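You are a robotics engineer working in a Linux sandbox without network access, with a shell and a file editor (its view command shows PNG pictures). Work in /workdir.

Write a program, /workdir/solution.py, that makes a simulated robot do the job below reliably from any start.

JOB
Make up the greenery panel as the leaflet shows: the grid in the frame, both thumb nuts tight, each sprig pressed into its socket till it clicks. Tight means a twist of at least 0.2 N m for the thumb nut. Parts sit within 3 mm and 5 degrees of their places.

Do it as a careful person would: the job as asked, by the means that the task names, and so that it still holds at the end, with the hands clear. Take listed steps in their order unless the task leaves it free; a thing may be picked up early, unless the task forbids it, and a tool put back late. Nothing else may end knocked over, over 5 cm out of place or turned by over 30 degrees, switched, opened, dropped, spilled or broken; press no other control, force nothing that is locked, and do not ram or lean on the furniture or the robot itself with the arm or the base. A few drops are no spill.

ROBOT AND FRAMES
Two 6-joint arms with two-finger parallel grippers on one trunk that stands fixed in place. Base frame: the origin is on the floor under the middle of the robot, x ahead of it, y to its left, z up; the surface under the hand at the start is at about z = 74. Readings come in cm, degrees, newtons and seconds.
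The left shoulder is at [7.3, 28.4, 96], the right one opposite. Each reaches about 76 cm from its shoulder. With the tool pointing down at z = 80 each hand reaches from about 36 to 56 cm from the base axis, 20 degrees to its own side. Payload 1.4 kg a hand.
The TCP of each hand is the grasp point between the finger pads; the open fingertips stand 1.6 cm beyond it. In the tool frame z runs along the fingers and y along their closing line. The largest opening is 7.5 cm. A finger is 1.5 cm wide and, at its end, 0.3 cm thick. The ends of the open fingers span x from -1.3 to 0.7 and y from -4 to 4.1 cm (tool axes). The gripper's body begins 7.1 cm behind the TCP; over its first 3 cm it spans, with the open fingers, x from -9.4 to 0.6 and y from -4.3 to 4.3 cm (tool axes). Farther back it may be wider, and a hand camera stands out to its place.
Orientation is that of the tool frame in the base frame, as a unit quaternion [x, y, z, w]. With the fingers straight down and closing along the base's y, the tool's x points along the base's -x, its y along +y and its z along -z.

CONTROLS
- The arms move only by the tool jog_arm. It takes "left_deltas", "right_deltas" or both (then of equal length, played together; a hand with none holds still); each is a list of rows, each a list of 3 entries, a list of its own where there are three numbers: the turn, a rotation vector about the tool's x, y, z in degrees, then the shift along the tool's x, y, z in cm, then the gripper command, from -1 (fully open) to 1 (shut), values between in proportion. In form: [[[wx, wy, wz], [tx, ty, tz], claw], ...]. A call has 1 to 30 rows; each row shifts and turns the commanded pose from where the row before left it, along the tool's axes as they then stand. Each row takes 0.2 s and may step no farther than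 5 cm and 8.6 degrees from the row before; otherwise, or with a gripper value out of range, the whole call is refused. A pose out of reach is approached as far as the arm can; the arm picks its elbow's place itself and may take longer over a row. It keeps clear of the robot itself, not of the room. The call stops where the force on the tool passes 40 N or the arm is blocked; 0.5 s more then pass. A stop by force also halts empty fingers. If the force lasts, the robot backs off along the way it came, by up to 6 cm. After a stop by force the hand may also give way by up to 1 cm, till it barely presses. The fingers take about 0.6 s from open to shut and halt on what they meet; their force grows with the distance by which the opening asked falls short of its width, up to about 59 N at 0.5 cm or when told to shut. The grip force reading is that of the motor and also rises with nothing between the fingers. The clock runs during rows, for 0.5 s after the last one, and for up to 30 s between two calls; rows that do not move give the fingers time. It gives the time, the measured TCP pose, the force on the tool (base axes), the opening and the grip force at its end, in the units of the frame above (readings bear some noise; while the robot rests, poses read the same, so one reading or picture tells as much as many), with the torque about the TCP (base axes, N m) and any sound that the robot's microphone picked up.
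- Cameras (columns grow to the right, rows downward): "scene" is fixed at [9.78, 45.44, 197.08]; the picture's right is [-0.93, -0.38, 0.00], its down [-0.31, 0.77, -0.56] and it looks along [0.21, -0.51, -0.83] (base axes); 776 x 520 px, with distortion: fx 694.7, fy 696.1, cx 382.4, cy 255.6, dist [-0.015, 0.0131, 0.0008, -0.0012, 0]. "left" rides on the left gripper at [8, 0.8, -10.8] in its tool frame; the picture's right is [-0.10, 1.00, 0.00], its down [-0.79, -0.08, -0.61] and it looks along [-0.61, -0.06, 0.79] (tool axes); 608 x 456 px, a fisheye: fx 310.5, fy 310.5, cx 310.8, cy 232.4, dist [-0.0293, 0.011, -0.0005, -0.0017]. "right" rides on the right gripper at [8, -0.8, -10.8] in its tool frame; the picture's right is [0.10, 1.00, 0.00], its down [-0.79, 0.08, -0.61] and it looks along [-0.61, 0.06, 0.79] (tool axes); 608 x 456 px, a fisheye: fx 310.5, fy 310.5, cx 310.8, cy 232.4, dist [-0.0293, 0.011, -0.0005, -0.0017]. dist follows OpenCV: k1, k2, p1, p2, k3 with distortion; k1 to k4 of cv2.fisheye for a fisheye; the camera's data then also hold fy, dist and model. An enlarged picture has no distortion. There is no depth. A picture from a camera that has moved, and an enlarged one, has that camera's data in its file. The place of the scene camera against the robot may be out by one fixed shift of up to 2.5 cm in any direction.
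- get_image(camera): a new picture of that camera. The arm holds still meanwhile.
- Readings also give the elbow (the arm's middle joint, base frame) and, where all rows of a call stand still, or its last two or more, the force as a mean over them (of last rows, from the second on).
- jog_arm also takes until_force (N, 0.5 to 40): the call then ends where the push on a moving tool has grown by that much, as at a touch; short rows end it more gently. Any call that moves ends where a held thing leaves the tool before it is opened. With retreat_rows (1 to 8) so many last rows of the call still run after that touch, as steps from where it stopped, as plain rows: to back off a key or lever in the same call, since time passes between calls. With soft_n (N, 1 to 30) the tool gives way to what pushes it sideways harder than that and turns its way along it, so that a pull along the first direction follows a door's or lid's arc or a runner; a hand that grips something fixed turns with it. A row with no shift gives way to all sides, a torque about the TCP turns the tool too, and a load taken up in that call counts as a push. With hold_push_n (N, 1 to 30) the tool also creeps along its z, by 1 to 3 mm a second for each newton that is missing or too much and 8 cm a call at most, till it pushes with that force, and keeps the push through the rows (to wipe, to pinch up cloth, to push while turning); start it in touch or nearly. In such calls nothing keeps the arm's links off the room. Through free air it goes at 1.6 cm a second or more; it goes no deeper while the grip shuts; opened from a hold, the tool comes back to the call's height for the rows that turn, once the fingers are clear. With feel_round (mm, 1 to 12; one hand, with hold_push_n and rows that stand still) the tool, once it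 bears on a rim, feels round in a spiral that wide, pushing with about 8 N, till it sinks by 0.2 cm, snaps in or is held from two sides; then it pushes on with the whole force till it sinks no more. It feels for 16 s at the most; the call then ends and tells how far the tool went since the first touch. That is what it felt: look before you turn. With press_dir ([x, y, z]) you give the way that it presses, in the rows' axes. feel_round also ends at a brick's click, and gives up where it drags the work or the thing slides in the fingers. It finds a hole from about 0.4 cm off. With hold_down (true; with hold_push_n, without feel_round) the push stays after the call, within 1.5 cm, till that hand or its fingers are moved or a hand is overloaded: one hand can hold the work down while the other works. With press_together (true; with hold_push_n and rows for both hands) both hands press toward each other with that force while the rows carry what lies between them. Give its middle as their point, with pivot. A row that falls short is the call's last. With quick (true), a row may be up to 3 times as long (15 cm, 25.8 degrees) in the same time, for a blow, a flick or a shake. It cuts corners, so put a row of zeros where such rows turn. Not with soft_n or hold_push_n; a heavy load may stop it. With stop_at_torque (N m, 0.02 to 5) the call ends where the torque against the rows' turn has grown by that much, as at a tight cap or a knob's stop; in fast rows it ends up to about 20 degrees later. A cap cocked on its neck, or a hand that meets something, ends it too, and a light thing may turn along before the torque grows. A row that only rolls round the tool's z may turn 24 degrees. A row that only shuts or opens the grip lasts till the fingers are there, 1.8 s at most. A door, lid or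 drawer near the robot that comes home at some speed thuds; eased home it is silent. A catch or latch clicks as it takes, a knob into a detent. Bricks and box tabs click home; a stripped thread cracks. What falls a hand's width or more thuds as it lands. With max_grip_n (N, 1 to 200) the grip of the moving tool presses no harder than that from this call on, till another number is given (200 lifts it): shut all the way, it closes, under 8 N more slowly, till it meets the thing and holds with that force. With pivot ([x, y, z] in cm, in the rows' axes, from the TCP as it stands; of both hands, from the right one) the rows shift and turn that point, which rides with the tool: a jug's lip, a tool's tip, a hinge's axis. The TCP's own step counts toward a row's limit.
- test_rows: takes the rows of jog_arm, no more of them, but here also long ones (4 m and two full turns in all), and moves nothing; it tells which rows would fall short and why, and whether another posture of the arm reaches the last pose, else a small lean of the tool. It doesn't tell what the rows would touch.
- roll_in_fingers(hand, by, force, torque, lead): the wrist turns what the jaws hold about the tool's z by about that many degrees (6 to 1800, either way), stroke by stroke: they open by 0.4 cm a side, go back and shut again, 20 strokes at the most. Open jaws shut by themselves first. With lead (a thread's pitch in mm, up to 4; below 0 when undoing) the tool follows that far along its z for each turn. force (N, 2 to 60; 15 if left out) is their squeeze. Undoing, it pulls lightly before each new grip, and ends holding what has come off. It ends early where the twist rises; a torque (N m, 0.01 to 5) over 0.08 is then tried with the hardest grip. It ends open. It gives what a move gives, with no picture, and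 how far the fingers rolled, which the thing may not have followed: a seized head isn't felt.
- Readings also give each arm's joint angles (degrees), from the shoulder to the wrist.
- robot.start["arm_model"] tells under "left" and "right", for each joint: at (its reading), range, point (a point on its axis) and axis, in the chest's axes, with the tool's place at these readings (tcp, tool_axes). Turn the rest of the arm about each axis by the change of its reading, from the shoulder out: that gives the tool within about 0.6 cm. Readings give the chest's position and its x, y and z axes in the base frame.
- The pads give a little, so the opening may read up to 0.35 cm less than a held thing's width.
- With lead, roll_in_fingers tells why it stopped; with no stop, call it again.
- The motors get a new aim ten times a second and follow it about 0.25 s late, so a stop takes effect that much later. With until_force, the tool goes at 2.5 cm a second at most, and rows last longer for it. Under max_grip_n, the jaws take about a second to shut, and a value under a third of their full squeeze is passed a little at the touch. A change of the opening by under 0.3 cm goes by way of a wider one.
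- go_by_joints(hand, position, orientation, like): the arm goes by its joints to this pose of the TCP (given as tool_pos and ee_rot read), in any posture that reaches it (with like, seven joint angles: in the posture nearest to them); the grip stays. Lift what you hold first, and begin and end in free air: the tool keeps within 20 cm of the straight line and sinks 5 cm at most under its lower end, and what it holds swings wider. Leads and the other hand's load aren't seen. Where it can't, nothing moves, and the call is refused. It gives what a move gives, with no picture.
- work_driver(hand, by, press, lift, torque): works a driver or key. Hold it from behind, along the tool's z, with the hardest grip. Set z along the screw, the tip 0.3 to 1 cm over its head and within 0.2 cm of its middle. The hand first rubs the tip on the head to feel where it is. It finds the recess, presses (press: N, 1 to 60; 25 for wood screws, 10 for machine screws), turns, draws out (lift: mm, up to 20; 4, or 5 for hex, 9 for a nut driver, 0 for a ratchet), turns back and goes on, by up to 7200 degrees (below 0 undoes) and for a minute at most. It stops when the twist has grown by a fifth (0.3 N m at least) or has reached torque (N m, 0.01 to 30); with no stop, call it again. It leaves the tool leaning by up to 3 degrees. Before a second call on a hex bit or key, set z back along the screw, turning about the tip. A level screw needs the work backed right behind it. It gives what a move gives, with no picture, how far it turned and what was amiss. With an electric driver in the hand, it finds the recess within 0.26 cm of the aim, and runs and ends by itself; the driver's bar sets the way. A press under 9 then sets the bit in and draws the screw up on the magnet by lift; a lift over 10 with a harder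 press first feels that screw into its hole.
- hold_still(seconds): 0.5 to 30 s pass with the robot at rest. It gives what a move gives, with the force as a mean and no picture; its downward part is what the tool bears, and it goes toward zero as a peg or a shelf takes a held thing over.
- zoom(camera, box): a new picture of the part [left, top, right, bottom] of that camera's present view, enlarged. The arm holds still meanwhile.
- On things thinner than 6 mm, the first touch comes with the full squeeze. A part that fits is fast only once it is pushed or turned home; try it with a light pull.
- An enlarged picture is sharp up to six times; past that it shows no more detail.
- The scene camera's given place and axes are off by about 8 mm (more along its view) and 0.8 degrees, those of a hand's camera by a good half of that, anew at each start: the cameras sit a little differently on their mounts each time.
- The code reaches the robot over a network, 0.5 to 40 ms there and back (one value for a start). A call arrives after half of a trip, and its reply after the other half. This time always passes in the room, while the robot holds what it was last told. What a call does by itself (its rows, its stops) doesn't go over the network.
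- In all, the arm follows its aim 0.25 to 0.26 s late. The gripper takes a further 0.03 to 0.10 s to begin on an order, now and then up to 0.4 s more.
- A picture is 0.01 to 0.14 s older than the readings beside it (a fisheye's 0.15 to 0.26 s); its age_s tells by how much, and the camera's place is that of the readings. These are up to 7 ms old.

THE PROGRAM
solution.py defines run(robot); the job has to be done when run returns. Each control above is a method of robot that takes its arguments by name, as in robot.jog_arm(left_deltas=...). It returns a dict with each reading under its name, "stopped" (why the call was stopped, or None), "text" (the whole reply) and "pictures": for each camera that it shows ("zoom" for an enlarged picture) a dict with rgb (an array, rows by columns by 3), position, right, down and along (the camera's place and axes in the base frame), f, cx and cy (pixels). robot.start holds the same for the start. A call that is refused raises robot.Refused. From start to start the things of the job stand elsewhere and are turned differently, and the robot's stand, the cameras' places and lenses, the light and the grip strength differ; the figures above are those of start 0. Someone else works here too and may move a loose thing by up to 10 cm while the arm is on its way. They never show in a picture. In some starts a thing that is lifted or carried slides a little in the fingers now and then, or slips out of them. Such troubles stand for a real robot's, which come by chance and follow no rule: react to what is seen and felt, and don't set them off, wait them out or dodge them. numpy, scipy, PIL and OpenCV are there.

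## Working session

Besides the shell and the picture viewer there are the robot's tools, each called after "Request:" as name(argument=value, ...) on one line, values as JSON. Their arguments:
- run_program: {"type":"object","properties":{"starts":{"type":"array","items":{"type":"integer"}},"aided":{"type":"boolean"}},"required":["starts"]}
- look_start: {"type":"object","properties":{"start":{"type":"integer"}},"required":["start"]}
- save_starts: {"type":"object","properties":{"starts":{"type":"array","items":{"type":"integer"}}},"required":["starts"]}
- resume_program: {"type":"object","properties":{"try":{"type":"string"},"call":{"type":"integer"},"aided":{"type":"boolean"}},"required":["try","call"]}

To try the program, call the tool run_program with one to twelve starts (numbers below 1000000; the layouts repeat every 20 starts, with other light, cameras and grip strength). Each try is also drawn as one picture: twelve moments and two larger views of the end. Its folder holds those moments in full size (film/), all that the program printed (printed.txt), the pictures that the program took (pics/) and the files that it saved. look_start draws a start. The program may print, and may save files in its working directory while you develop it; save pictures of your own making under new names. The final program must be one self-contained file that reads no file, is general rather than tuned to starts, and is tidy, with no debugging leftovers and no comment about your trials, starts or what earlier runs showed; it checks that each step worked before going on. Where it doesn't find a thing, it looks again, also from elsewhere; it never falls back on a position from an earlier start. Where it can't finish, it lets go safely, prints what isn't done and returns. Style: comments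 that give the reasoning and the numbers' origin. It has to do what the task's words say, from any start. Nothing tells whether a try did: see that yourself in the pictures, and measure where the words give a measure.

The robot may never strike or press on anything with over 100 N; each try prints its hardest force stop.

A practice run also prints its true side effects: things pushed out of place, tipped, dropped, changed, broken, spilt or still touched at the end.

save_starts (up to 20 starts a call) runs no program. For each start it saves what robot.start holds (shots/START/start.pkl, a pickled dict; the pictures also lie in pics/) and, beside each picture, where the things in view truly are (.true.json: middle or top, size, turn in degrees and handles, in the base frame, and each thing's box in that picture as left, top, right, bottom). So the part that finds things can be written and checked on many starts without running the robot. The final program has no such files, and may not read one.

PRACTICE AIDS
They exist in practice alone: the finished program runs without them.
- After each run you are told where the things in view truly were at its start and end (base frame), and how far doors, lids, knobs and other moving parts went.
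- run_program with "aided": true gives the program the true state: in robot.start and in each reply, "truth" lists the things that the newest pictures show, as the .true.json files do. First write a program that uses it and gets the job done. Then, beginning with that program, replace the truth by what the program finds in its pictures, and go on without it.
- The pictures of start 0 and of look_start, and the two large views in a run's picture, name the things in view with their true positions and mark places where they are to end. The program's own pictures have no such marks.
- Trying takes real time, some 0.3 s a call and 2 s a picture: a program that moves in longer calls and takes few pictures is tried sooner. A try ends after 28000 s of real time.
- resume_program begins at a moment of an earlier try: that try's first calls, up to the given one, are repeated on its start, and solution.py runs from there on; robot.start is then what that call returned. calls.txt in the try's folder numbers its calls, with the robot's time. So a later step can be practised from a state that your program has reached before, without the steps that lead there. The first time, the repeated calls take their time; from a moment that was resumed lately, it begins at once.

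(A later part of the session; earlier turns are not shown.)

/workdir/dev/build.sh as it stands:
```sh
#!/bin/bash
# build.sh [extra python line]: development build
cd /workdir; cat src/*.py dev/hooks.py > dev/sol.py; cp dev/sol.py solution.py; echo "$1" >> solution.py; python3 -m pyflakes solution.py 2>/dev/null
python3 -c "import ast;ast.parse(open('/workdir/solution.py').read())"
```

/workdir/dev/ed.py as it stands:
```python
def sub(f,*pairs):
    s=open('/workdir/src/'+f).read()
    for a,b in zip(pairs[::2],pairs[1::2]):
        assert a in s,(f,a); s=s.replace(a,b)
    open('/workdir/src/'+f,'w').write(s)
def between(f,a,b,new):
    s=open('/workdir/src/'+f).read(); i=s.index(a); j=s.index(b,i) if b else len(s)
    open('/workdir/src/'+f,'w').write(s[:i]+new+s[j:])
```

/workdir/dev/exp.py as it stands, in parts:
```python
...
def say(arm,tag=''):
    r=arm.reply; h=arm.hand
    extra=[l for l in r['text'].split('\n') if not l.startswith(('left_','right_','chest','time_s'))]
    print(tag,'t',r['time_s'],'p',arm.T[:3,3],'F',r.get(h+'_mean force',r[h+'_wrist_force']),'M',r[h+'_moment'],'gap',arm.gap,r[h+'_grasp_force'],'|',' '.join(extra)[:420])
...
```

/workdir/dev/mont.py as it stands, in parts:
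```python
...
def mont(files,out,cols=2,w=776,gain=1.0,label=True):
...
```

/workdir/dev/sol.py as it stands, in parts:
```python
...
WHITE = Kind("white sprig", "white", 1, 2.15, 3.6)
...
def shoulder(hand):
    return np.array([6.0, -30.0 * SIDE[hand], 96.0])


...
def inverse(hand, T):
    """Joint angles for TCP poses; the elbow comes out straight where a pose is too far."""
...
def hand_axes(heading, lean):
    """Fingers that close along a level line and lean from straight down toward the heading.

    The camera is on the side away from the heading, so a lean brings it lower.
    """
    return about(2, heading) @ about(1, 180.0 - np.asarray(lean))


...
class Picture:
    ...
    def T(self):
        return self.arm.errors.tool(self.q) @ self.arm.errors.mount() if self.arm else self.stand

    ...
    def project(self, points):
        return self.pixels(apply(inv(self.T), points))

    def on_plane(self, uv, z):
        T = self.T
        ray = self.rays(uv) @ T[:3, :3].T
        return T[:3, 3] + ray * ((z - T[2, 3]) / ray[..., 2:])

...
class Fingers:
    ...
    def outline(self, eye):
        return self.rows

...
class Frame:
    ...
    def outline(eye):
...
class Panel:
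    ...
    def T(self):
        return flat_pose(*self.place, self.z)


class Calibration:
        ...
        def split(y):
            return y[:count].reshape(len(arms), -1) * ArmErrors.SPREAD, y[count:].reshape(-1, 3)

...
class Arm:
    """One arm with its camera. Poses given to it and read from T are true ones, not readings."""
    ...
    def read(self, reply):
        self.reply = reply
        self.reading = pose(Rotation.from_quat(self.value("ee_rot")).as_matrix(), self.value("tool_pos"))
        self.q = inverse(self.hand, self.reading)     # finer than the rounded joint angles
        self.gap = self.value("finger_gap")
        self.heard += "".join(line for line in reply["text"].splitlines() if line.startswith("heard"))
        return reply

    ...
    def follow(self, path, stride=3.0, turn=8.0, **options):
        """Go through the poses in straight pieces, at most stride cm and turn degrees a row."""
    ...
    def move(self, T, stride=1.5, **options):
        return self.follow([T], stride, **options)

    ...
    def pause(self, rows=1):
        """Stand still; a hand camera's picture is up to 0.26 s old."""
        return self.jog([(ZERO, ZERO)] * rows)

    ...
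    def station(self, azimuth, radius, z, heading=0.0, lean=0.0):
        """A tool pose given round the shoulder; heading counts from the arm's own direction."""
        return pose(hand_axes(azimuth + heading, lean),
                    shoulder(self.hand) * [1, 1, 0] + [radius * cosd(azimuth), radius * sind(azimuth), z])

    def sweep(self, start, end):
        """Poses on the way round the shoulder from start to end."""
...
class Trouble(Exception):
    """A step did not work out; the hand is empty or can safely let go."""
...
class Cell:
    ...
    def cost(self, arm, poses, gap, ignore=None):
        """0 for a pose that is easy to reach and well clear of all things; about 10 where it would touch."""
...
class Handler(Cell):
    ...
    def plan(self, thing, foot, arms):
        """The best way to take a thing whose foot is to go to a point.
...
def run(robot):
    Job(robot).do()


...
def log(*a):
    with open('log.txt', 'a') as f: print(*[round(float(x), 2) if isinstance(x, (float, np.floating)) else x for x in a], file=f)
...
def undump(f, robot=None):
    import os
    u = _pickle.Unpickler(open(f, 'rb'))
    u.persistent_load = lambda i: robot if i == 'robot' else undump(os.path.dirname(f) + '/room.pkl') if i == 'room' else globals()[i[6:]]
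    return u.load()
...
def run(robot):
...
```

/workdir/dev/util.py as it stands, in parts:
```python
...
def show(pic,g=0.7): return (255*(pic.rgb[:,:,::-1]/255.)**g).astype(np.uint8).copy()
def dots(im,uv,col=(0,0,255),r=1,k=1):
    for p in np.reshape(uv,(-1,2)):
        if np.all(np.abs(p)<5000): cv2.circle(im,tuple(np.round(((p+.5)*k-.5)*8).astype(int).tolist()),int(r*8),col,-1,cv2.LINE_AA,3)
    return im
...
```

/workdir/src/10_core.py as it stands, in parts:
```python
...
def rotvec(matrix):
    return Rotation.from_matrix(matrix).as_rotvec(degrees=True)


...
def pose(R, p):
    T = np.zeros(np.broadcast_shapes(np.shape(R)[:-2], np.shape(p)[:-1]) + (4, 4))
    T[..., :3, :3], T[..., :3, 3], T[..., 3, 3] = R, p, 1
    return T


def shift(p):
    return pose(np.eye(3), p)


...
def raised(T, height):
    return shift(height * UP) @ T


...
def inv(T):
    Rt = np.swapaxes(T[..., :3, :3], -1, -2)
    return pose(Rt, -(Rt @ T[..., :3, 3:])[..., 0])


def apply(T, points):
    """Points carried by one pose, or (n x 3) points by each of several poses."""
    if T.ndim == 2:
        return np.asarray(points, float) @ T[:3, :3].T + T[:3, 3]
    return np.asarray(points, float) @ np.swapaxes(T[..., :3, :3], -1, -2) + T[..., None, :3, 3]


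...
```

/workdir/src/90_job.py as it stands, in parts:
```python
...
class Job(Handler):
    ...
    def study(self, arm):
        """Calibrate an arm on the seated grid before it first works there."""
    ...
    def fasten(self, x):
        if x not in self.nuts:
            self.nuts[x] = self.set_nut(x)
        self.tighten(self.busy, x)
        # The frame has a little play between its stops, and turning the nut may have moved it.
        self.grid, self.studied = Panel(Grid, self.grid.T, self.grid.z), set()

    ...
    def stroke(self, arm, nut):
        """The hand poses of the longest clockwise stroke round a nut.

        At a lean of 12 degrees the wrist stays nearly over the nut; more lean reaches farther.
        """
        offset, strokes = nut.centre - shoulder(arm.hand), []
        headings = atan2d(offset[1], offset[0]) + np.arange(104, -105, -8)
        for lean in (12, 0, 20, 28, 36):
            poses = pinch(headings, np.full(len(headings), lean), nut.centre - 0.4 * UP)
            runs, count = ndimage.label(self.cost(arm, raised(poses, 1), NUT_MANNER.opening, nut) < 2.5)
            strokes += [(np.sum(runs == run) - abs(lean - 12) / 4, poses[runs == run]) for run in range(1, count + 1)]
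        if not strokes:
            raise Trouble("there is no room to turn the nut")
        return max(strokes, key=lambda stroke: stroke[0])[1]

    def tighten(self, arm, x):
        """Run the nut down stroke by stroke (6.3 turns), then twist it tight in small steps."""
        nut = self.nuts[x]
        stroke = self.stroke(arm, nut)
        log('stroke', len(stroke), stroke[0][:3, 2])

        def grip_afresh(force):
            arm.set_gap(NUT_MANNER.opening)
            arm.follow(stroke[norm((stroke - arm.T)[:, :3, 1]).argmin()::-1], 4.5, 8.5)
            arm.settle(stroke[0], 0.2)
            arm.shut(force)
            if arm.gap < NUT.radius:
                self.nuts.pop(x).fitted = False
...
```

```bash
cd /workdir; cat > /tmp/e.py <<'E'
import sys; sys.path.insert(0,'/workdir/dev')
from ed import *
sub('90_job.py','        self.tighten(self.busy, x)','        self.tighten(x)','def tighten(self, arm, x):','def tighten(self, x):','''        stroke = self.stroke(arm, nut)
''','''        arm = max(self.arms, key=lambda arm: len(self.stroke(arm, nut)) * (1.5 if arm is self.busy else 1))
        self.study(arm)
        stroke = self.stroke(arm, nut)
        if len(stroke) < 6:
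            raise Trouble("there is no room to turn the nut")
''','''        if not strokes:
            raise Trouble("there is no room to turn the nut")
''','','nut.centre - shoulder(arm.hand), []','nut.centre - shoulder(arm.hand), [(-np.inf, [])]')
E
python3 /tmp/e.py; dev/build.sh
```

```text
(no output)
```

Request:
run_program(starts=[21,22,24,25])

```text
start 21: the program ran to its end; ended at 817 s after 505 calls; force stops 0; side effects: none; picture: runs/016_start21/film.png
truly, at the start (base frame, cm): lattice grid middle [36.9, 7.1, 74.9], turned -143.0 degrees; thumb nut middle [21.0, -45.9, 75.0], turned 174.0 degrees; thumb nut middle [57.3, -31.0, 75.0], turned -90.0 degrees; boxwood sprig middle [34.5, -58.0, 76.7], turned -152.0 degrees; purple flower sprig middle [36.0, -43.3, 76.8], turned -135.0 degrees; yellow grass sprig middle [26.7, -44.7, 77.1], turned -90.0 degrees; boxwood sprig middle [58.2, -58.5, 76.7], turned 65.0 degrees; yellow grass sprig middle [42.9, -51.3, 77.1], turned -90.0 degrees; white flower sprig middle [25.8, -20.1, 76.7], turned 79.0 degrees; yellow grass sprig middle [64.7, -45.8, 76.7], turned -45.0 degrees; boxwood sprig middle [26.7, -51.3, 77.1], turned -90.0 degrees; yellow grass sprig middle [27.1, -28.3, 76.7], turned -141.0 degrees; purple flower sprig middle [49.4, -59.2, 76.7], turned 111.0 degrees; boxwood sprig middle [55.8, -42.7, 76.7], turned 60.0 degrees; purple tier middle [30.7, -70.0, 76.5], turned -90.0 degrees; sprig holder middle [40.2, -48.0, 74.8], turned -90.0 degrees
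truly, at the end (base frame, cm): lattice grid middle [44.3, -23.1, 75.8], turned 90.0 degrees; thumb nut middle [29.0, -2.9, 75.0], turned 125.0 degrees; thumb nut middle [57.3, -31.0, 75.0], turned -90.0 degrees; boxwood sprig middle [34.5, -58.0, 76.7], turned -152.0 degrees; purple flower sprig middle [36.0, -43.3, 76.8], turned -135.0 degrees; yellow grass sprig middle [26.7, -44.7, 77.1], turned -90.0 degrees; boxwood sprig middle [58.2, -58.5, 76.7], turned 65.0 degrees; yellow grass sprig middle [42.9, -51.3, 77.1], turned -90.0 degrees; white flower sprig middle [25.8, -20.1, 76.7], turned 79.0 degrees; yellow grass sprig middle [64.7, -45.8, 76.7], turned -45.0 degrees; boxwood sprig middle [26.7, -51.3, 77.1], turned -90.0 degrees; yellow grass sprig middle [27.1, -28.3, 76.7], turned -141.0 degrees; purple flower sprig middle [49.4, -59.2, 76.7], turned 111.0 degrees; boxwood sprig middle [55.8, -42.7, 76.7], turned 60.0 degrees; brown box right lid wing middle [27.5, 39.9, 74.1], turned to 0.0 degrees (shut 90.0, open 0.0); brown box right back ear middle [26.5, 51.0, 74.1], turned to 0.0 degrees (shut 90.0, open 0.0)
truly, parts that move: brown box lid flap turns from 90 (shut) to 0 (open) degrees: 0 at the start, 0 to 0 on the way, 0 at the end; brown box right lid wing turns from 90 (shut) to 0 (open) degrees: 0 at the start, 0 to 0 on the way, 0 at the end; brown box lid turns from 90 (shut) to 0 (open) degrees: 0 at the start, 0 to 0 on the way, 0 at the end; brown box left lid wing turns from 90 (shut) to 0 (open) degrees: 0 at the start, 0 to 0 on the way, 0 at the end; brown box right back ear turns from 90 (shut) to 0 (open) degrees: 0 at the start, 0 to 0 on the way, 0 at the end; brown box back wall turns from 90 (shut) to 0 (open) degrees: -0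 at the start, -0 to -0 on the way, -0 at the end
the first thumb nut: the nut does not go on its stud
the first thumb nut: the nut does not go on its stud
the first thumb nut: the nut does not go on its stud
the first thumb nut: the nut does not go on its stud
the first thumb nut: the nut does not go on its stud
the first thumb nut: the nut does not go on its stud
Not done: the first thumb nut, the second thumb nut, white sprig 1, yellow sprig 1, yellow sprig 2, yellow sprig 3, yellow sprig 4, purple sprig 1, purple sprig 2, boxwood sprig 1, boxwood sprig 2, boxwood sprig 3, boxwood sprig 4

start 22: the program ran to its end; ended at 819 s after 499 calls; force stops 0; side effects: none; picture: runs/016_start22/film.png
truly, at the start (base frame, cm): lattice grid middle [47.6, 14.5, 74.9], turned 4.0 degrees; thumb nut middle [25.6, -16.8, 75.0], turned 49.0 degrees; thumb nut middle [26.8, -30.5, 75.0], turned 127.0 degrees; boxwood sprig middle [34.9, -57.5, 76.7], turned 102.0 degrees; purple flower sprig middle [25.1, -59.4, 76.7], turned -110.0 degrees; yellow grass sprig middle [30.7, -23.5, 76.7], turned -174.0 degrees; boxwood sprig middle [58.2, -38.5, 76.7], turned -91.0 degrees; yellow grass sprig middle [22.5, -44.6, 76.7], turned -154.0 degrees; white flower sprig middle [36.4, -42.0, 76.7], turned 114.0 degrees; yellow grass sprig middle [57.6, -46.4, 76.7], turned -77.0 degrees; boxwood sprig middle [26.7, -51.3, 77.1], turned -90.0 degrees; yellow grass sprig middle [23.6, -36.6, 76.7], turned 12.0 degrees; purple flower sprig middle [47.9, -58.7, 76.7], turned 26.0 degrees; boxwood sprig middle [59.7, -52.9, 76.7], turned -4.0 degrees; sprig holder middle [40.2, -48.0, 74.8], turned -90.0 degrees; wall frame middle [44.2, -23.0, 75.3], turned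 -90.0 degrees
truly, at the end (base frame, cm): lattice grid middle [44.3, -23.0, 75.8], turned -90.0 degrees; thumb nut middle [25.6, -16.8, 75.0], turned 49.0 degrees; thumb nut middle [28.9, -2.0, 75.0], turned -117.0 degrees; boxwood sprig middle [34.9, -57.5, 76.7], turned 102.0 degrees; purple flower sprig middle [25.1, -59.4, 76.7], turned -110.0 degrees; yellow grass sprig middle [30.7, -23.5, 76.7], turned -174.0 degrees; boxwood sprig middle [58.2, -38.5, 76.7], turned -91.0 degrees; yellow grass sprig middle [22.5, -44.6, 76.7], turned -154.0 degrees; white flower sprig middle [36.4, -42.0, 76.7], turned 114.0 degrees; yellow grass sprig middle [57.6, -46.4, 76.7], turned -77.0 degrees; boxwood sprig middle [26.7, -51.3, 77.1], turned -90.0 degrees; yellow grass sprig middle [23.6, -36.6, 76.7], turned 12.0 degrees; purple flower sprig middle [47.9, -58.7, 76.7], turned 26.0 degrees; boxwood sprig middle [59.7, -52.9, 76.7], turned -4.0 degrees; brown box right lid wing middle [27.5, 39.9, 74.1], turned to 0.0 degrees (shut 90.0, open 0.0); brown box right back ear middle [26.5, 51.0, 74.1], turned to 0.0 degrees (shut 90.0, open 0.0)
truly, parts that move: brown box lid flap turns from 90 (shut) to 0 (open) degrees: 0 at the start, 0 to 0 on the way, 0 at the end; brown box lid turns from 90 (shut) to 0 (open) degrees: 0 at the start, 0 to 0 on the way, 0 at the end; brown box back wall turns from 90 (shut) to 0 (open) degrees: -0 at the start, -0 to -0 on the way, -0 at the end; brown box right lid wing turns from 90 (shut) to 0 (open) degrees: 0 at the start, 0 to 0 on the way, 0 at the end; brown box right back ear turns from 90 (shut) to 0 (open) degrees: 0 at the start, 0 to 0 on the way, 0 at the end
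the first thumb nut: the nut does not go on its stud
the first thumb nut: the nut does not go on its stud
the first thumb nut: the nut does not go on its stud
the first thumb nut: the nut does not go on its stud
the first thumb nut: the nut does not go on its stud
the first thumb nut: the nut does not go on its stud
Not done: the first thumb nut, the second thumb nut, white sprig 1, yellow sprig 1, yellow sprig 2, yellow sprig 3, yellow sprig 4, purple sprig 1, purple sprig 2, boxwood sprig 1, boxwood sprig 2, boxwood sprig 3, boxwood sprig 4

start 24: the program ran to its end; ended at 2321 s after 2400 calls; force stops 0; side effects: none; picture: runs/016_start24/film.png
truly, at the start (base frame, cm): lattice grid middle [47.8, 20.0, 74.9], turned -2.0 degrees; thumb nut middle [27.7, 4.4, 75.0], turned -120.0 degrees; thumb nut middle [28.7, -15.1, 75.0], turned 155.0 degrees; boxwood sprig middle [32.1, -36.3, 77.1], turned -90.0 degrees; purple flower sprig middle [42.9, -29.7, 77.1], turned -90.0 degrees; yellow grass sprig middle [24.3, -38.0, 76.7], turned -32.0 degrees; boxwood sprig middle [48.3, -36.3, 77.1], turned -90.0 degrees; yellow grass sprig middle [31.9, -26.4, 76.7], turned 3.0 degrees; white flower sprig middle [23.5, -23.0, 76.7], turned -16.0 degrees; yellow grass sprig middle [57.0, -36.0, 76.7], turned 29.0 degrees; boxwood sprig middle [34.7, -45.3, 76.7], turned 178.0 degrees; yellow grass sprig middle [37.5, -36.3, 77.1], turned -90.0 degrees; purple flower sprig middle [46.5, -43.8, 76.7], turned -71.0 degrees; boxwood sprig middle [48.3, -29.7, 77.1], turned -90.0 degrees; sprig holder middle [40.2, -33.0, 74.8], turned -90.0 degrees; wall frame middle [44.2, -8.0, 75.3], turned -90.0 degrees
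truly, at the end (base frame, cm): lattice grid middle [44.2, -8.0, 75.8], turned 89.0 degrees; thumb nut middle [44.3, 3.2, 76.7], turned -54.0 degrees; thumb nut middle [44.1, -19.2, 76.7], turned -9.0 degrees; boxwood sprig middle [32.1, -36.3, 77.1], turned -90.0 degrees; purple flower sprig middle [42.9, -29.7, 77.1], turned -90.0 degrees; yellow grass sprig middle [24.3, -38.0, 76.7], turned -32.0 degrees; boxwood sprig middle [48.3, -36.3, 77.1], turned -90.0 degrees; yellow grass sprig middle [31.9, -26.4, 76.7], turned 3.0 degrees; white flower sprig middle [23.5, -23.0, 76.7], turned -16.0 degrees; yellow grass sprig middle [57.0, -36.0, 76.7], turned 29.0 degrees; boxwood sprig middle [34.7, -45.3, 76.7], turned 178.0 degrees; yellow grass sprig middle [37.5, -36.3, 77.1], turned -90.0 degrees; purple flower sprig middle [46.5, -43.8, 76.7], turned -71.0 degrees; boxwood sprig middle [48.3, -29.7, 77.1], turned -90.0 degrees; sprig holder middle [40.2, -33.0, 74.8], turned -90.0 degrees; brown box right lid wing middle [27.5, 54.9, 74.1], turned to 0.0 degrees (shut 90.0, open 0.0)
truly, parts that move: brown box lid flap turns from 90 (shut) to 0 (open) degrees: 0 at the start, 0 to 0 on the way, 0 at the end; brown box right lid wing turns from 90 (shut) to 0 (open) degrees: 0 at the start, 0 to 0 on the way, 0 at the end
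the second thumb nut: the nut does not go on its stud
white sprig 1: no good grip on a white sprig was found
white sprig 1: no good grip on a white sprig was found
white sprig 1: no good grip on a white sprig was found
white sprig 1: no good grip on a white sprig was found
white sprig 1: no good grip on a white sprig was found
white sprig 1: no good grip on a white sprig was found
Not done: white sprig 1, yellow sprig 1, yellow sprig 2, yellow sprig 3, yellow sprig 4, purple sprig 1, purple sprig 2, boxwood sprig 1, boxwood sprig 2, boxwood sprig 3, boxwood sprig 4

start 25: the program ran to its end; ended at 949 s after 617 calls; force stops 0; side effects: none; picture: runs/016_start25/film.png
truly, at the start (base frame, cm): lattice grid middle [40.8, 16.5, 74.9], turned -1.0 degrees; thumb nut middle [24.3, 3.8, 75.0], turned 56.0 degrees; thumb nut middle [26.3, -12.1, 75.0], turned -153.0 degrees; boxwood sprig middle [32.1, -41.3, 77.1], turned -90.0 degrees; purple flower sprig middle [27.9, -19.9, 76.7], turned 27.0 degrees; yellow grass sprig middle [27.0, -49.9, 76.7], turned -20.0 degrees; boxwood sprig middle [62.0, -45.2, 76.7], turned 88.0 degrees; yellow grass sprig middle [42.7, -43.6, 76.7], turned -54.0 degrees; white flower sprig middle [37.5, -34.7, 77.1], turned -90.0 degrees; yellow grass sprig middle [56.5, -36.2, 76.7], turned 168.0 degrees; boxwood sprig middle [24.0, -29.7, 76.7], turned 170.0 degrees; yellow grass sprig middle [34.1, -49.7, 76.7], turned 66.0 degrees; purple flower sprig middle [32.1, -34.7, 77.1], turned -90.0 degrees; boxwood sprig middle [44.9, -32.1, 76.7], turned -112.0 degrees; sprig holder middle [40.2, -38.0, 74.8], turned -90.0 degrees; wall frame middle [44.2, -13.0, 75.3], turned -90.0 degrees
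truly, at the end (base frame, cm): lattice grid middle [44.3, -13.0, 75.8], turned -90.0 degrees; thumb nut middle [24.3, 3.8, 75.0], turned 56.0 degrees; thumb nut middle [32.3, 10.8, 75.0], turned -63.0 degrees; boxwood sprig middle [32.1, -41.3, 77.1], turned -90.0 degrees; purple flower sprig middle [27.9, -19.9, 76.7], turned 27.0 degrees; yellow grass sprig middle [27.0, -49.9, 76.7], turned -20.0 degrees; boxwood sprig middle [62.0, -45.2, 76.7], turned 88.0 degrees; yellow grass sprig middle [42.7, -43.6, 76.7], turned -54.0 degrees; white flower sprig middle [37.5, -34.7, 77.1], turned -90.0 degrees; yellow grass sprig middle [56.5, -36.2, 76.7], turned 168.0 degrees; boxwood sprig middle [24.0, -29.7, 76.7], turned 170.0 degrees; yellow grass sprig middle [34.1, -49.7, 76.7], turned 66.0 degrees; purple flower sprig middle [32.1, -34.7, 77.1], turned -90.0 degrees; boxwood sprig middle [44.9, -32.1, 76.7], turned -112.0 degrees; brown box right lid wing middle [27.5, 49.9, 74.1], turned to 0.0 degrees (shut 90.0, open 0.0); brown box lid flap middle [37.2, 40.0, 74.1], turned to 0.0 degrees (shut 90.0, open 0.0)
truly, parts that move: brown box lid flap turns from 90 (shut) to 0 (open) degrees: 0 at the start, 0 to 0 on the way, 0 at the end; brown box lid turns from 90 (shut) to 0 (open) degrees: 0 at the start, 0 to 0 on the way, 0 at the end; brown box right lid wing turns from 90 (shut) to 0 (open) degrees: 0 at the start, 0 to 0 on the way, 0 at the end
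the first thumb nut: the nut does not go on its stud
the first thumb nut: the nut does not go on its stud
the first thumb nut: the nut does not go on its stud
the first thumb nut: the nut does not go on its stud
the first thumb nut: the nut does not go on its stud
the first thumb nut: the nut does not go on its stud
Not done: the first thumb nut, the second thumb nut, white sprig 1, yellow sprig 1, yellow sprig 2, yellow sprig 3, yellow sprig 4, purple sprig 1, purple sprig 2, boxwood sprig 1, boxwood sprig 2, boxwood sprig 3, boxwood sprig 4
```

```bash
cd /workdir; grep -v '^  #' runs/016_start22/log.txt | head -130
```

```text
== finding the parts 0.0 0.0
checkpoint 14 call 42
== the grid in the frame 21.0 44.6
eyes [38.43 14.32  0.12 36.87  8.06  0.23]
held 391 0.87 [0.03 0.02 0.03 0.02 0.03 0.1 ]
held 415 0.71 [-0.08 -0.05  0.24 -0.01  0.    0.  ]
studs 58 0.43 [-0.    0.   -0.03  0.02 -0.04 -0.05]
held 356 0.58 [ 0.04  0.06  0.06  0.   -0.   -0.01]
studs 71 0.52 [-0.   -0.01 -0.04  0.01  0.16 -0.03]
left 0.18 [ 0.02  0.04 -0.02]
eyes [11.07  0.05  0.84 11.37  0.06  0.89]
checkpoint 13 call 91
== the first thumb nut 21.0 119.2
study 0.71 [-0.21  0.06  0.04 -0.02 -0.01 -0.07]
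study 0.69 [-0.2  -0.4   0.13  0.27  0.09  0.01]
study 0.71 [-0.05 -0.11 -0.2   0.21  0.11 -0.01]
study 0.73 [ 0.04 -0.02 -0.2   0.31  0.05 -0.01]
located thumb nut [ 26.99 -30.8   75.49] [0. 0. 1.] 0.83
plan 0.0 right True [ 0.21 -0.    0.98]
take 0.97 [-0.01  0.12  0.06]
take 0.94 [0.11 0.12 0.05]
gap 2.41 [ 0.18 -0.05  0.86]
 inhand 38 0.93 [ 0.04  1.07 -0.02 -0.02 -0.03]
 inhand 37 0.88 [ 0.03  0.54  0.   -0.   -0.01]
grid 302 0.69 [-0.1   0.09 -0.04 -0.02 -0.06 -0.02]
sunk 0.87 [0.02 0.07 0.27]
 inhand 35 0.83 [ 0.01  0.5  -0.    0.   -0.  ]
grid 300 0.68 [-0.04 -0.02  0.15 -0.01 -0.02  0.06]
sunk 0.77 [-0.04  0.07  0.09]
 inhand 34 0.83 [-0.02  0.29  0.    0.01 -0.  ]
grid 317 0.7 [-0.07  0.01  0.09 -0.03  0.05  0.01]
sunk 0.79 [0.04 0.04 0.16]
 inhand 36 0.88 [ 0.01  0.45  0.01 -0.   -0.01]
grid 311 0.68 [-0.1   0.    0.15 -0.08  0.09  0.03]
sunk 0.79 [-0.09  0.06  0.15]
lay 0.42 [29.  -2.  75.4] [ 0. -0.  1.]
== the first thumb nut 21.0 254.8
located thumb nut [28.75 -1.94 75.57] [0. 0. 1.] 0.84
plan 0.0 right True [ 0.21 -0.    0.98]
take 0.98 [-0.12  0.1   0.03]
take 0.91 [-0.14  0.12  0.01]
gap 2.38 [0.14 0.03 0.81]
 inhand 37 0.9 [ 0.04  0.57 -0.03 -0.02 -0.05]
 inhand 35 0.85 [-0.    1.37 -0.01  0.01 -0.01]
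grid 248 0.65 [-0.04  0.07  0.11 -0.02  0.07 -0.01]
sunk 0.85 [-0.02 -0.01  0.25]
 inhand 35 0.85 [-0.03  0.15  0.    0.   -0.01]
grid 249 0.65 [-0.05  0.03  0.17 -0.03  0.05  0.06]
sunk 0.78 [ 0.05  0.16 -0.01]
 inhand 38 0.88 [ 0.01  5.13 -0.01 -0.   -0.03]
grid 241 0.59 [-0.02  0.06  0.01 -0.12  0.25  0.15]
sunk 0.62 [ 0.34 -0.2  -0.13]
 inhand 37 0.86 [-0.    5.67  0.01  0.   -0.03]
grid 250 0.65 [-0.17  0.02 -0.07 -0.07 -0.08  0.02]
sunk 0.72 [-0.05  0.04 -0.04]
lay 1.12 [29.  -2.  75.4] [ 0. -0.  1.]
== the first thumb nut 21.0 363.1
located thumb nut [29.18 -1.85 75.5 ] [0. 0. 1.] 0.66
plan 0.0 right True [ 0.21 -0.    0.98]
take 0.97 [-0.11  0.08  0.05]
take 0.93 [-0.12  0.17  0.05]
gap 2.38 [ 0.12 -0.06  0.89]
 inhand 35 0.88 [ 0.07  1.41 -0.03 -0.03 -0.07]
 inhand 36 0.9 [ 0.01  1.39  0.01 -0.   -0.04]
grid 307 0.69 [-0.12  0.07  0.13 -0.03  0.01 -0.01]
sunk 0.85 [0.05 0.03 0.25]
 inhand 35 0.88 [-0.02  0.3   0.    0.01 -0.02]
grid 306 0.69 [-0.06  0.01 -0.   -0.   -0.09  0.03]
sunk 0.81 [ 0.25 -0.04 -0.  ]
 inhand 28 0.7 [0.02 2.06 0.06 0.01 0.01]
grid 289 0.69 [-0.08  0.04  0.04 -0.05 -0.01  0.04]
sunk 0.65 [ 0.03  0.14 -0.02]
 inhand 35 0.81 [ 0.04  4.17 -0.01  0.   -0.06]
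grid 291 0.63 [-0.26  0.04  0.02 -0.19  0.14  0.01]
sunk 0.75 [-0.02  0.14  0.06]
lay 0.84 [29.  -2.  75.4] [-0. -0.  1.]
== the first thumb nut 21.0 472.2
located thumb nut [29.2  -1.8  75.34] [0. 0. 1.] 0.63
plan 0.16 right True [ 0.21 -0.    0.98]
take 0.89 [0.08 0.07 0.11]
take 0.87 [-0.14  0.13  0.06]
gap 2.34 [ 0.04 -0.07  0.74]
 inhand 34 0.85 [ 0.05  1.8   0.03 -0.02 -0.12]
 inhand 35 0.88 [ 0.    0.49  0.03  0.   -0.05]
grid 211 0.64 [-0.04  0.07 -0.01 -0.02 -0.05 -0.03]
sunk 0.85 [ 0.04 -0.02  0.25]
 inhand 35 0.9 [-0.02  0.58  0.   -0.01 -0.01]
grid 200 0.63 [ 0.02 -0.06  0.03  0.01 -0.09  0.09]
sunk 0.74 [-0.09  0.19 -0.09]
 inhand 31 0.78 [-0.04  2.69  0.03  0.   -0.02]
grid 210 0.63 [-0.01  0.05  0.01  0.    0.14  0.04]
sunk 0.71 [-0.02  0.22  0.02]
 inhand 38 0.88 [ 0.01  3.59 -0.02  0.   -0.04]
grid 199 0.62 [-0.05  0.02  0.04 -0.06  0.14  0.04]
sunk 0.75 [0.04 0.22 0.09]
lay 2.26 [29.  -2.  75.4] [-0.  0.  1.]
== the first thumb nut 21.0 584.8
located thumb nut [29.25 -1.89 75.38] [0. 0. 1.] 0.55
plan 0.07 right True [ 0.21 -0.    0.98]
take 0.9 [0.11 0.1  0.1 ]
take 0.84 [-0.15  0.1  -0.01]
gap 2.34 [0.03 0.08 0.81]
 inhand 34 0.85 [ 0.05  2.1   0.05 -0.02 -0.14]
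 inhand 34 0.87 [ 0.01  0.75  0.04 -0.   -0.07]
grid 218 0.63 [-0.07  0.02  0.15 -0.04  0.04 -0.03]
sunk 0.83 [-0.09 -0.04  0.23]
 inhand 33 0.85 [-0.01  0.19 -0.06  0.   -0.03]
grid 220 0.63 [-0.03  0.01 -0.05  0.04 -0.06  0.06]
sunk 0.78 [-0.05  0.09  0.08]
 inhand 32 0.82 [-0.02  0.69 -0.    0.   -0.  ]
grid 219 0.63 [-0.1   0.    0.08 -0.08  0.08  0.04]
sunk 0.77 [-0.09  0.06  0.09]
 inhand 35 0.85 [-0.03  0.41  0.   -0.   -0.01]
grid 224 0.63 [-0.09 -0.02  0.14 -0.06  0.08  0.01]
sunk 0.8 [-0.12  0.13  0.14]
lay 1.81 [29.  -2.  75.4] [0. 0. 1.]
== the first thumb nut 21.0 699.0
located thumb nut [29.52 -2.35 75.34] [0. 0. 1.] 0.67
plan 0.16 right True [ 0.21 -0.    0.98]
take 0.94 [0.01 0.14 0.09]
take 0.86 [0.05 0.1  0.12]
gap 2.27 [-0.02 -0.11  0.73]
 inhand 32 0.82 [ 0.02  1.9   0.07 -0.01 -0.11]
 inhand 32 0.82 [ 0.01  0.41  0.04  0.   -0.06]
grid 220 0.63 [-0.08  0.04  0.15 -0.04  0.07 -0.02]
sunk 0.83 [ 0.03 -0.05  0.23]
 inhand 33 0.85 [-0.01 -0.16  0.01 -0.   -0.01]
grid 222 0.63 [ 0.09  0.   -0.02  0.09  0.05  0.17]
sunk 0.61 [-0.05  0.05 -0.05]
 inhand 32 0.84 [-0.02  0.26  0.01  0.   -0.02]
```

```bash
cd /workdir; cat >> dev/exp.py <<'E'
import glob as _g
def rd(run): return _g.glob(f'/workdir/runs/{run[0]:03d}_start{run[1]}')[0]
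def shot(run,n):
    q,a,H,held,things,grid,frame=undump(f'{rd(run)}/p/{n}.pkl'); q.rgb=cv2.imdecode(q.rgb,1)[:,:,::-1].copy()
    q.args,q.H,q.held,q.things,q.grid,q.frame,q.n=a,H,held,things,grid,frame,n; return q
def lab(p,im=None):
    im=show(p) if im is None else im; cv2.putText(im,str(p.n),(6,26),0,.9,(0,255,255),2); return im
def over(im,p,shape,T,col=(0,0,255),r=1.5): return dots(im,p.project(apply(T,shape.outline(apply(inv(T),p.T[:3,3]))[:,0])),col,r)
E
cat > dev/v.py <<'E'
# v.py run start cols width n...
from exp import *
a=list(map(int,sys.argv[1:])); mont([lab(shot(a[:2],n)) for n in a[4:]],'/workdir/view/a.png',a[2],a[3])
E
grep -n -A34 'gap 2.41' runs/016_start22/log.txt | head -24; echo; grep -v '^  #' runs/016_start24/log.txt | sed -n '1,125p' | grep -v 'study\|turned [0-9]* .*False'
```

```text
60:gap 2.41 [ 0.18 -0.05  0.86]
61-  #124 zoom
62- inhand 38 0.93 [ 0.04  1.07 -0.02 -0.02 -0.03]
63-  #127 zoom
64- inhand 37 0.88 [ 0.03  0.54  0.   -0.   -0.01]
65-  #128 look
66-grid 302 0.69 [-0.1   0.09 -0.04 -0.02 -0.06 -0.02]
67-sunk 0.87 [0.02 0.07 0.27]
68-  #137 zoom
69- inhand 35 0.83 [ 0.01  0.5  -0.    0.   -0.  ]
70-  #138 look
71-grid 300 0.68 [-0.04 -0.02  0.15 -0.01 -0.02  0.06]
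72-sunk 0.77 [-0.04  0.07  0.09]
73-  #146 zoom
74- inhand 34 0.83 [-0.02  0.29  0.    0.01 -0.  ]
75-  #147 look
76-grid 317 0.7 [-0.07  0.01  0.09 -0.03  0.05  0.01]
77-sunk 0.79 [0.04 0.04 0.16]
78-  #157 zoom
79- inhand 36 0.88 [ 0.01  0.45  0.01 -0.   -0.01]
80-  #158 look
81-grid 311 0.68 [-0.1   0.    0.15 -0.08  0.09  0.03]
82-sunk 0.79 [-0.09  0.06  0.15]
83-lay 0.42 [29.  -2.  75.4] [ 0. -0.  1.]

== finding the parts 0.0 0.0
checkpoint 14 call 42
== the grid in the frame 21.3 44.2
eyes [27.52 14.91  0.19 28.37  7.51  0.13]
held 405 0.82 [ 0.12  0.23  0.05 -0.01 -0.02  0.18]
held 390 0.69 [-0.03 -0.01 -0.03 -0.01  0.    0.  ]
studs 92 0.68 [-0.    0.01  0.02  0.14 -0.05  0.02]
held 414 0.71 [ 0.04  0.   -0.03 -0.    0.    0.  ]
studs 81 0.6 [ 0.    0.01  0.63 -0.05  0.01 -0.03]
left 2.18 [0.02 0.02 1.98]
held 392 0.67 [ 0.02 -0.01  0.01 -0.    0.    0.  ]
studs 86 0.63 [-0.   -0.   -0.71 -0.07 -0.15  0.09]
left 0.23 [-0.1   0.06  0.03]
eyes [11.48  0.01  1.03 10.96  0.04  1.1 ]
checkpoint 13 call 100
== the first thumb nut 115.1 120.6
located thumb nut [28.41  3.97 75.47] [0. 0. 1.] 0.87
plan 0.0 right True [ 0.21 -0.    0.98]
take 0.98 [-0.14  0.12  0.06]
take 0.88 [-0.16  0.1   0.01]
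gap 2.37 [ 0.04 -0.07  0.83]
 inhand 33 0.89 [-0.01  0.98  0.02  0.   -0.14]
 inhand 35 0.85 [ 0.01  0.97  0.03 -0.   -0.05]
grid 192 0.59 [-0.01 -0.05 -0.02 -0.02  0.    0.  ]
sunk 0.84 [0.01 0.12 0.24]
 inhand 35 0.85 [-0.01  0.6   0.01 -0.   -0.02]
grid 193 0.59 [-0.07 -0.    0.15  0.05  0.05  0.1 ]
sunk 0.77 [ 0.11  0.03 -0.14]
 inhand 28 0.72 [ 0.01  0.29  0.01 -0.01  0.02]
grid 194 0.6 [ 0.01  0.01  0.12  0.02 -0.17  0.06]
sunk 0.71 [-0.13  0.16 -0.52]
stroke 27 [-0.17  0.12 -0.98]
 turned 2288 [3.1, 3.5, 1.7] -0.07 2.26 True
twist [0, 0.19, 0.26, 0.32, 0.35, 0.34, 0.42, 0.39]
nut 0.67 [ 0.03 -0.02  0.    0.13  0.13  0.12]
checkpoint 12 call 234
== the second thumb nut 115.1 407.2
located thumb nut [ 28.9  -15.48  75.45] [0. 0. 1.] 0.75
plan 0.01 right True [ 0.21 -0.    0.98]
take 0.95 [0.04 0.06 0.08]
take 0.91 [-0.09  0.11  0.04]
gap 2.41 [0.02 0.   0.85]
 inhand 34 0.92 [ 0.02  1.29  0.03 -0.01 -0.08]
 inhand 36 0.88 [ 0.01  0.76  0.02 -0.   -0.05]
grid 207 0.45 [-0.03  0.02 -0.03  0.04 -0.12 -0.03]
sunk 0.84 [-0.09  0.07  0.24]
 inhand 37 0.9 [-0.   -0.17  0.03  0.01 -0.04]
grid 175 0.39 [-0.03 -0.03  0.1   0.06  0.02  0.06]
sunk 0.81 [-0.01  0.09  0.13]
 inhand 36 0.88 [ 0.01  0.02  0.02 -0.01 -0.02]
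grid 165 0.36 [-0.01 -0.04  0.16  0.04  0.05  0.08]
sunk 0.81 [0.   0.2  0.13]
 inhand 36 0.88 [ 0.01  1.31  0.01 -0.   -0.01]
grid 167 0.37 [-0.01 -0.05  0.13  0.06  0.05  0.05]
sunk 0.84 [0.02 0.24 0.11]
lay 0.99 [26.  -5.  75.4] [-0. -0.  1.]
== the second thumb nut 115.1 539.0
located thumb nut [26.14 -4.6  75.41] [0. 0. 1.] 0.7
plan 0.03 right True [ 0.21 -0.    0.98]
take 0.92 [-0.06  0.03  0.09]
take 0.85 [-0.05  0.04  0.06]
gap 2.37 [ 0.08 -0.03  0.86]
 inhand 33 0.89 [-0.01  1.44  0.05  0.   -0.1 ]
 inhand 37 0.9 [ 0.01  0.33  0.03 -0.01 -0.05]
grid 252 0.5 [ 0.02 -0.02  0.16 -0.07  0.05 -0.03]
sunk 0.86 [-0.05 -0.02  0.26]
 inhand 37 0.93 [ 0.03  0.24  0.01 -0.01 -0.03]
grid 218 0.45 [-0.03  0.03  0.11  0.03 -0.07  0.05]
sunk 0.82 [-0.06  0.12  0.04]
 inhand 29 0.74 [-0.01 -0.03 -0.01 -0.01 -0.  ]
grid 211 0.45 [-0.05  0.01  0.19 -0.01  0.09  0.06]
sunk 0.7 [-0.08 -0.02  0.02]
 inhand 29 0.74 [ 0.01 -0.3   0.01 -0.   -0.01]
grid 212 0.46 [ 0.04  0.02  0.09 -0.04  0.02  0.03]
sunk 0.77 [-0.08  0.1  -0.3 ]
stroke 27 [-0.1   0.18 -0.98]
 turned 2288 [0.9, 0.1, 0.2] -0.13 2.26 True
twist [0, 0.12, 0.2, 0.13, 0.17, 0.21, 0.25, 0.29, 0.3, 0.42, 0.42]
nut 0.71 [ 0.06 -0.04  0.    0.05 -0.03  0.06]
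checkpoint 11 call 451
== white sprig 1 115.1 823.6
stem 0.2 0.3 [ 0.04 -0.05  1.  ]
located white sprig [ 23.68 -23.41  77.64] [0. 0. 1.] 0.85
plan 0.0 right True [ 0.47 -0.    0.88]
take 0.06 [ 0.03 -0.    0.02]
stem 0.0 0.0 [0. 0. 1.]
located white sprig [ 23.94 -23.32  77.46] [0. 0. 1.] 0.7
plan 0.0 right True [ 0.47 -0.    0.88]
take 0.71 [-0.02  0.02  0.  ]
take 0.72 [-0.03  0.    0.01]
gap 0.0 [ 1.5  -0.47  7.32]
stem 0.0 0.0 [0. 0. 1.]
located white sprig [ 23.93 -23.34  77.47] [0. 0. 1.] 0.68
```

```bash
cd /workdir; grep -n -A45 '== white' runs/016_start24/log.txt | head -48 | grep -v study | tr '\n' ' '; grep -c STOP runs/016_start24/log.txt;  cd dev; cat > t8.py <<'E'
from exp import *
ims=[]
for n in (127,137,146,157):
    p=shot((16,22),n); im=lab(p); over(im,p,Nut,p.arm.T@p.H); over(im,p,Studs,raised(p.grid.T,-.9),(0,255,0)); ims.append(im)
import re
L=open(rd((16,24))+'/log.txt').read().split('== white')[1]
ns=[int(x) for x in re.findall(r'#(\d+) zoom',L)][:7]
for n in ns[2:3]+ns[4:7]: p=shot((16,24),n); ims.append(lab(p)); print(n,p.arm.T[:3,3],p.arm.q)
mont(ims,'/workdir/view/a.png',4,420)
E
python3 t8.py
```

```text
193:== white sprig 1 115.1 823.6 194-  #455 look 196-  #458 look 198-  #461 look 200-  #464 look 202-  #467 look 203-  #468 zoom 204-  #471 look 205-  #472 zoom 206-stem 0.2 0.3 [ 0.04 -0.05  1.  ] 207-located white sprig [ 23.68 -23.41  77.64] [0. 0. 1.] 0.85 208-plan 0.0 right True [ 0.47 -0.    0.88] 209-  #476 zoom 210-take 0.06 [ 0.03 -0.    0.02] 211-  #481 look 212-  #482 zoom 213-  #485 look 214-  #486 zoom 215-stem 0.0 0.0 [0. 0. 1.] 216-located white sprig [ 23.94 -23.32  77.46] [0. 0. 1.] 0.7 217-plan 0.0 right True [ 0.47 -0.    0.88] 218-  #490 zoom 219-take 0.71 [-0.02  0.02  0.  ] 220-  #496 zoom 221-take 0.72 [-0.03  0.    0.01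] 222-gap 0.0 [ 1.5  -0.47  7.32] 223-  #508 look 224-  #509 zoom 225-  #512 look 226-  #513 zoom 227-stem 0.0 0.0 [0. 0. 1.] 228-located white sprig [ 23.93 -23.34  77.47] [0. 0. 1.] 0.68 229-plan 0.0 right True [ 0.47 -0.    0.88] 230-  #517 zoom 231-take 0.74 [ 0.01 -0.02  0.01] 232-  #523 zoom 233-take 0.7 [-0.01  0.    0.01] 234-gap 0.0 [ 1.49 -0.52  7.31] 235-  #535 look 236-  #536 zoom 237-  #539 look 238-  #540 zoom -- 343:== white sprig 1 115.1 1085.0 0
476 [ 22.68 -22.04  83.87] [ 35.53 -28.45 159.84  24.49 106.28  33.45]
486 [ 22.82 -22.84  84.84] [ 26.96 -23.84 153.54  31.04  97.94  24.56]
490 [ 22.81 -22.79  84.87] [ 27.04 -23.91 153.52  31.08  97.86  24.53]
496 [ 22.8  -22.8   84.86] [ 27.02 -23.94 153.56  31.06  97.85  24.52]
```

View /workdir/view/a.png

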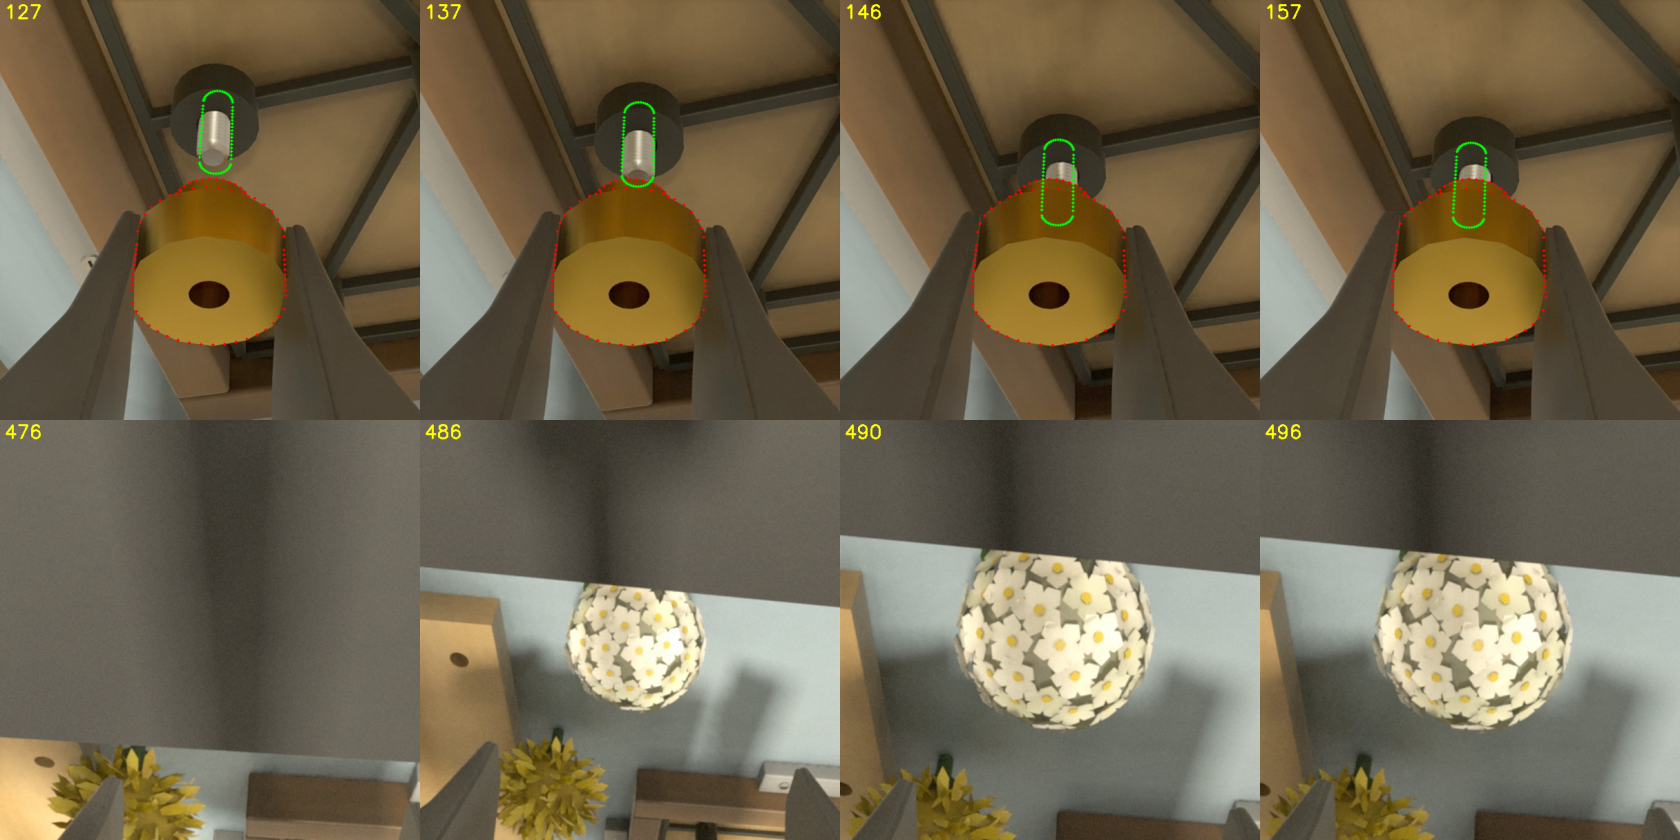

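```bash
cd /workdir/dev; cat > t8.py <<'E'
from exp import *
J,left,n=undump(rd((16,24))+'/cp11.pkl'); arm=J.arms[1]
for n in (464,467,471,476,481): p=shot((16,24),n); print(n,p.arm.T[:3,3],p.arm.q,p.T[:3,3],J.cost(arm,p.arm.T[None],5.6))
t=[t for t in J.things if t.kind==WHITE][0]; t.centre=np.array([23.68,-23.41,77.64])
pl=J.plan(t,apply(J.grid.T,[0,0,1.77]),J.arms); T=t.T@pl.grip; print(T[:3,3],inverse('right',T),apply(T,[9,-.8,-12.8]))
p=shot((16,24),490); print(p.on_plane(np.array([[0,168.],[607,222]]),85))
E
python3 t8.py
```

```text
464 [44.18 -9.14 87.48] [30.03 49.17 57.93 71.32 89.33 -1.9 ] [ 38.03 -13.2   97.74] [0.72]
467 [ 24.33 -23.09  84.84] [ 23.75   1.07 134.93  43.99  89.08  -8.99] [ 18.44 -27.21  95.23] [0.]
471 [ 21.93 -21.05  84.92] [ 45.29  -8.62 143.68  51.98 117.53 104.74] [ 15.67 -11.46  90.26] [0.04]
476 [ 22.68 -22.04  83.87] [ 35.53 -28.45 159.84  24.49 106.28  33.45] [ 11.32 -21.9   89.38] [0.]
481 [ 22.81 -22.84  84.83] [ 26.97 -23.85 153.57  31.02  97.95  24.58] [ 12.37 -23.24  91.92] [0.]
[ 23.68 -23.82  77.76] [  7.29   1.37 156.75  18.02  62.25 -81.76] [ 24.48 -37.77  84.84]
[[ 16.9  -25.42  85.  ]
 [ 16.94 -21.22  85.  ]]
```

```bash
cd /workdir; cat > solution.py <<'E'
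import sys; sys.path.insert(0,'/workdir/dev')
from exp import *
def run(robot):
    arm=Arm(robot,'right')
    def rows(path):
        here=arm.reading; out=[]
        for T in path:
            d=inv(here)@T; out.append([rotvec(d[:3,:3]).tolist(),d[:3,3].tolist(),-1]); here=T
        return out
    arm.follow(arm.sweep(arm.T,arm.station(10,24,96)),4.5)
    S=pose(hand_axes(0.,28.),[23,-28,93])
    r=robot.test_rows(right_deltas=rows([raised(S,-.5*k) for k in range(30)])); print(r['text'][:900]); print([k for k in r if k!='text'])
    S=pose(hand_axes(-90.,28.),[28,-20,78])
    r=robot.test_rows(right_deltas=rows([raised(S,15)]+[shift([-.5*k,0,0])@S for k in range(29)])); print(r['text'][:500])
    S=pose(hand_axes(0.,28.),[38,-28,78])
    r=robot.test_rows(right_deltas=rows([raised(S,15)]+[shift([-.5*k,0,0])@S for k in range(29)])); print(r['text'][:500])
    S=pose(hand_axes(0.,28.),[23,-28,93]); arm.move(S); say(arm)
    arm.move(raised(S,-15)); say(arm); print(arm.reply['text'][-500:])
    arm.move(S); say(arm); arm.pause(3); say(arm)
E
cd dev; cat > t8.py <<'E'
from exp import *
for z in (84,85,86,87):
  print(z,shot((16,24),490).on_plane(np.array([[0,168.],[607,222]]),z)[:,0],shot((16,24),476).on_plane(np.array([[0,460.],[607,495]]),z)[:,0])
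E
python3 t8.py
```

```text
84 [17.55 17.59] [18.94 19.01]
85 [16.9  16.94] [17.52 17.58]
86 [16.25 16.28] [16.11 16.15]
87 [15.6  15.62] [14.69 14.72]
```

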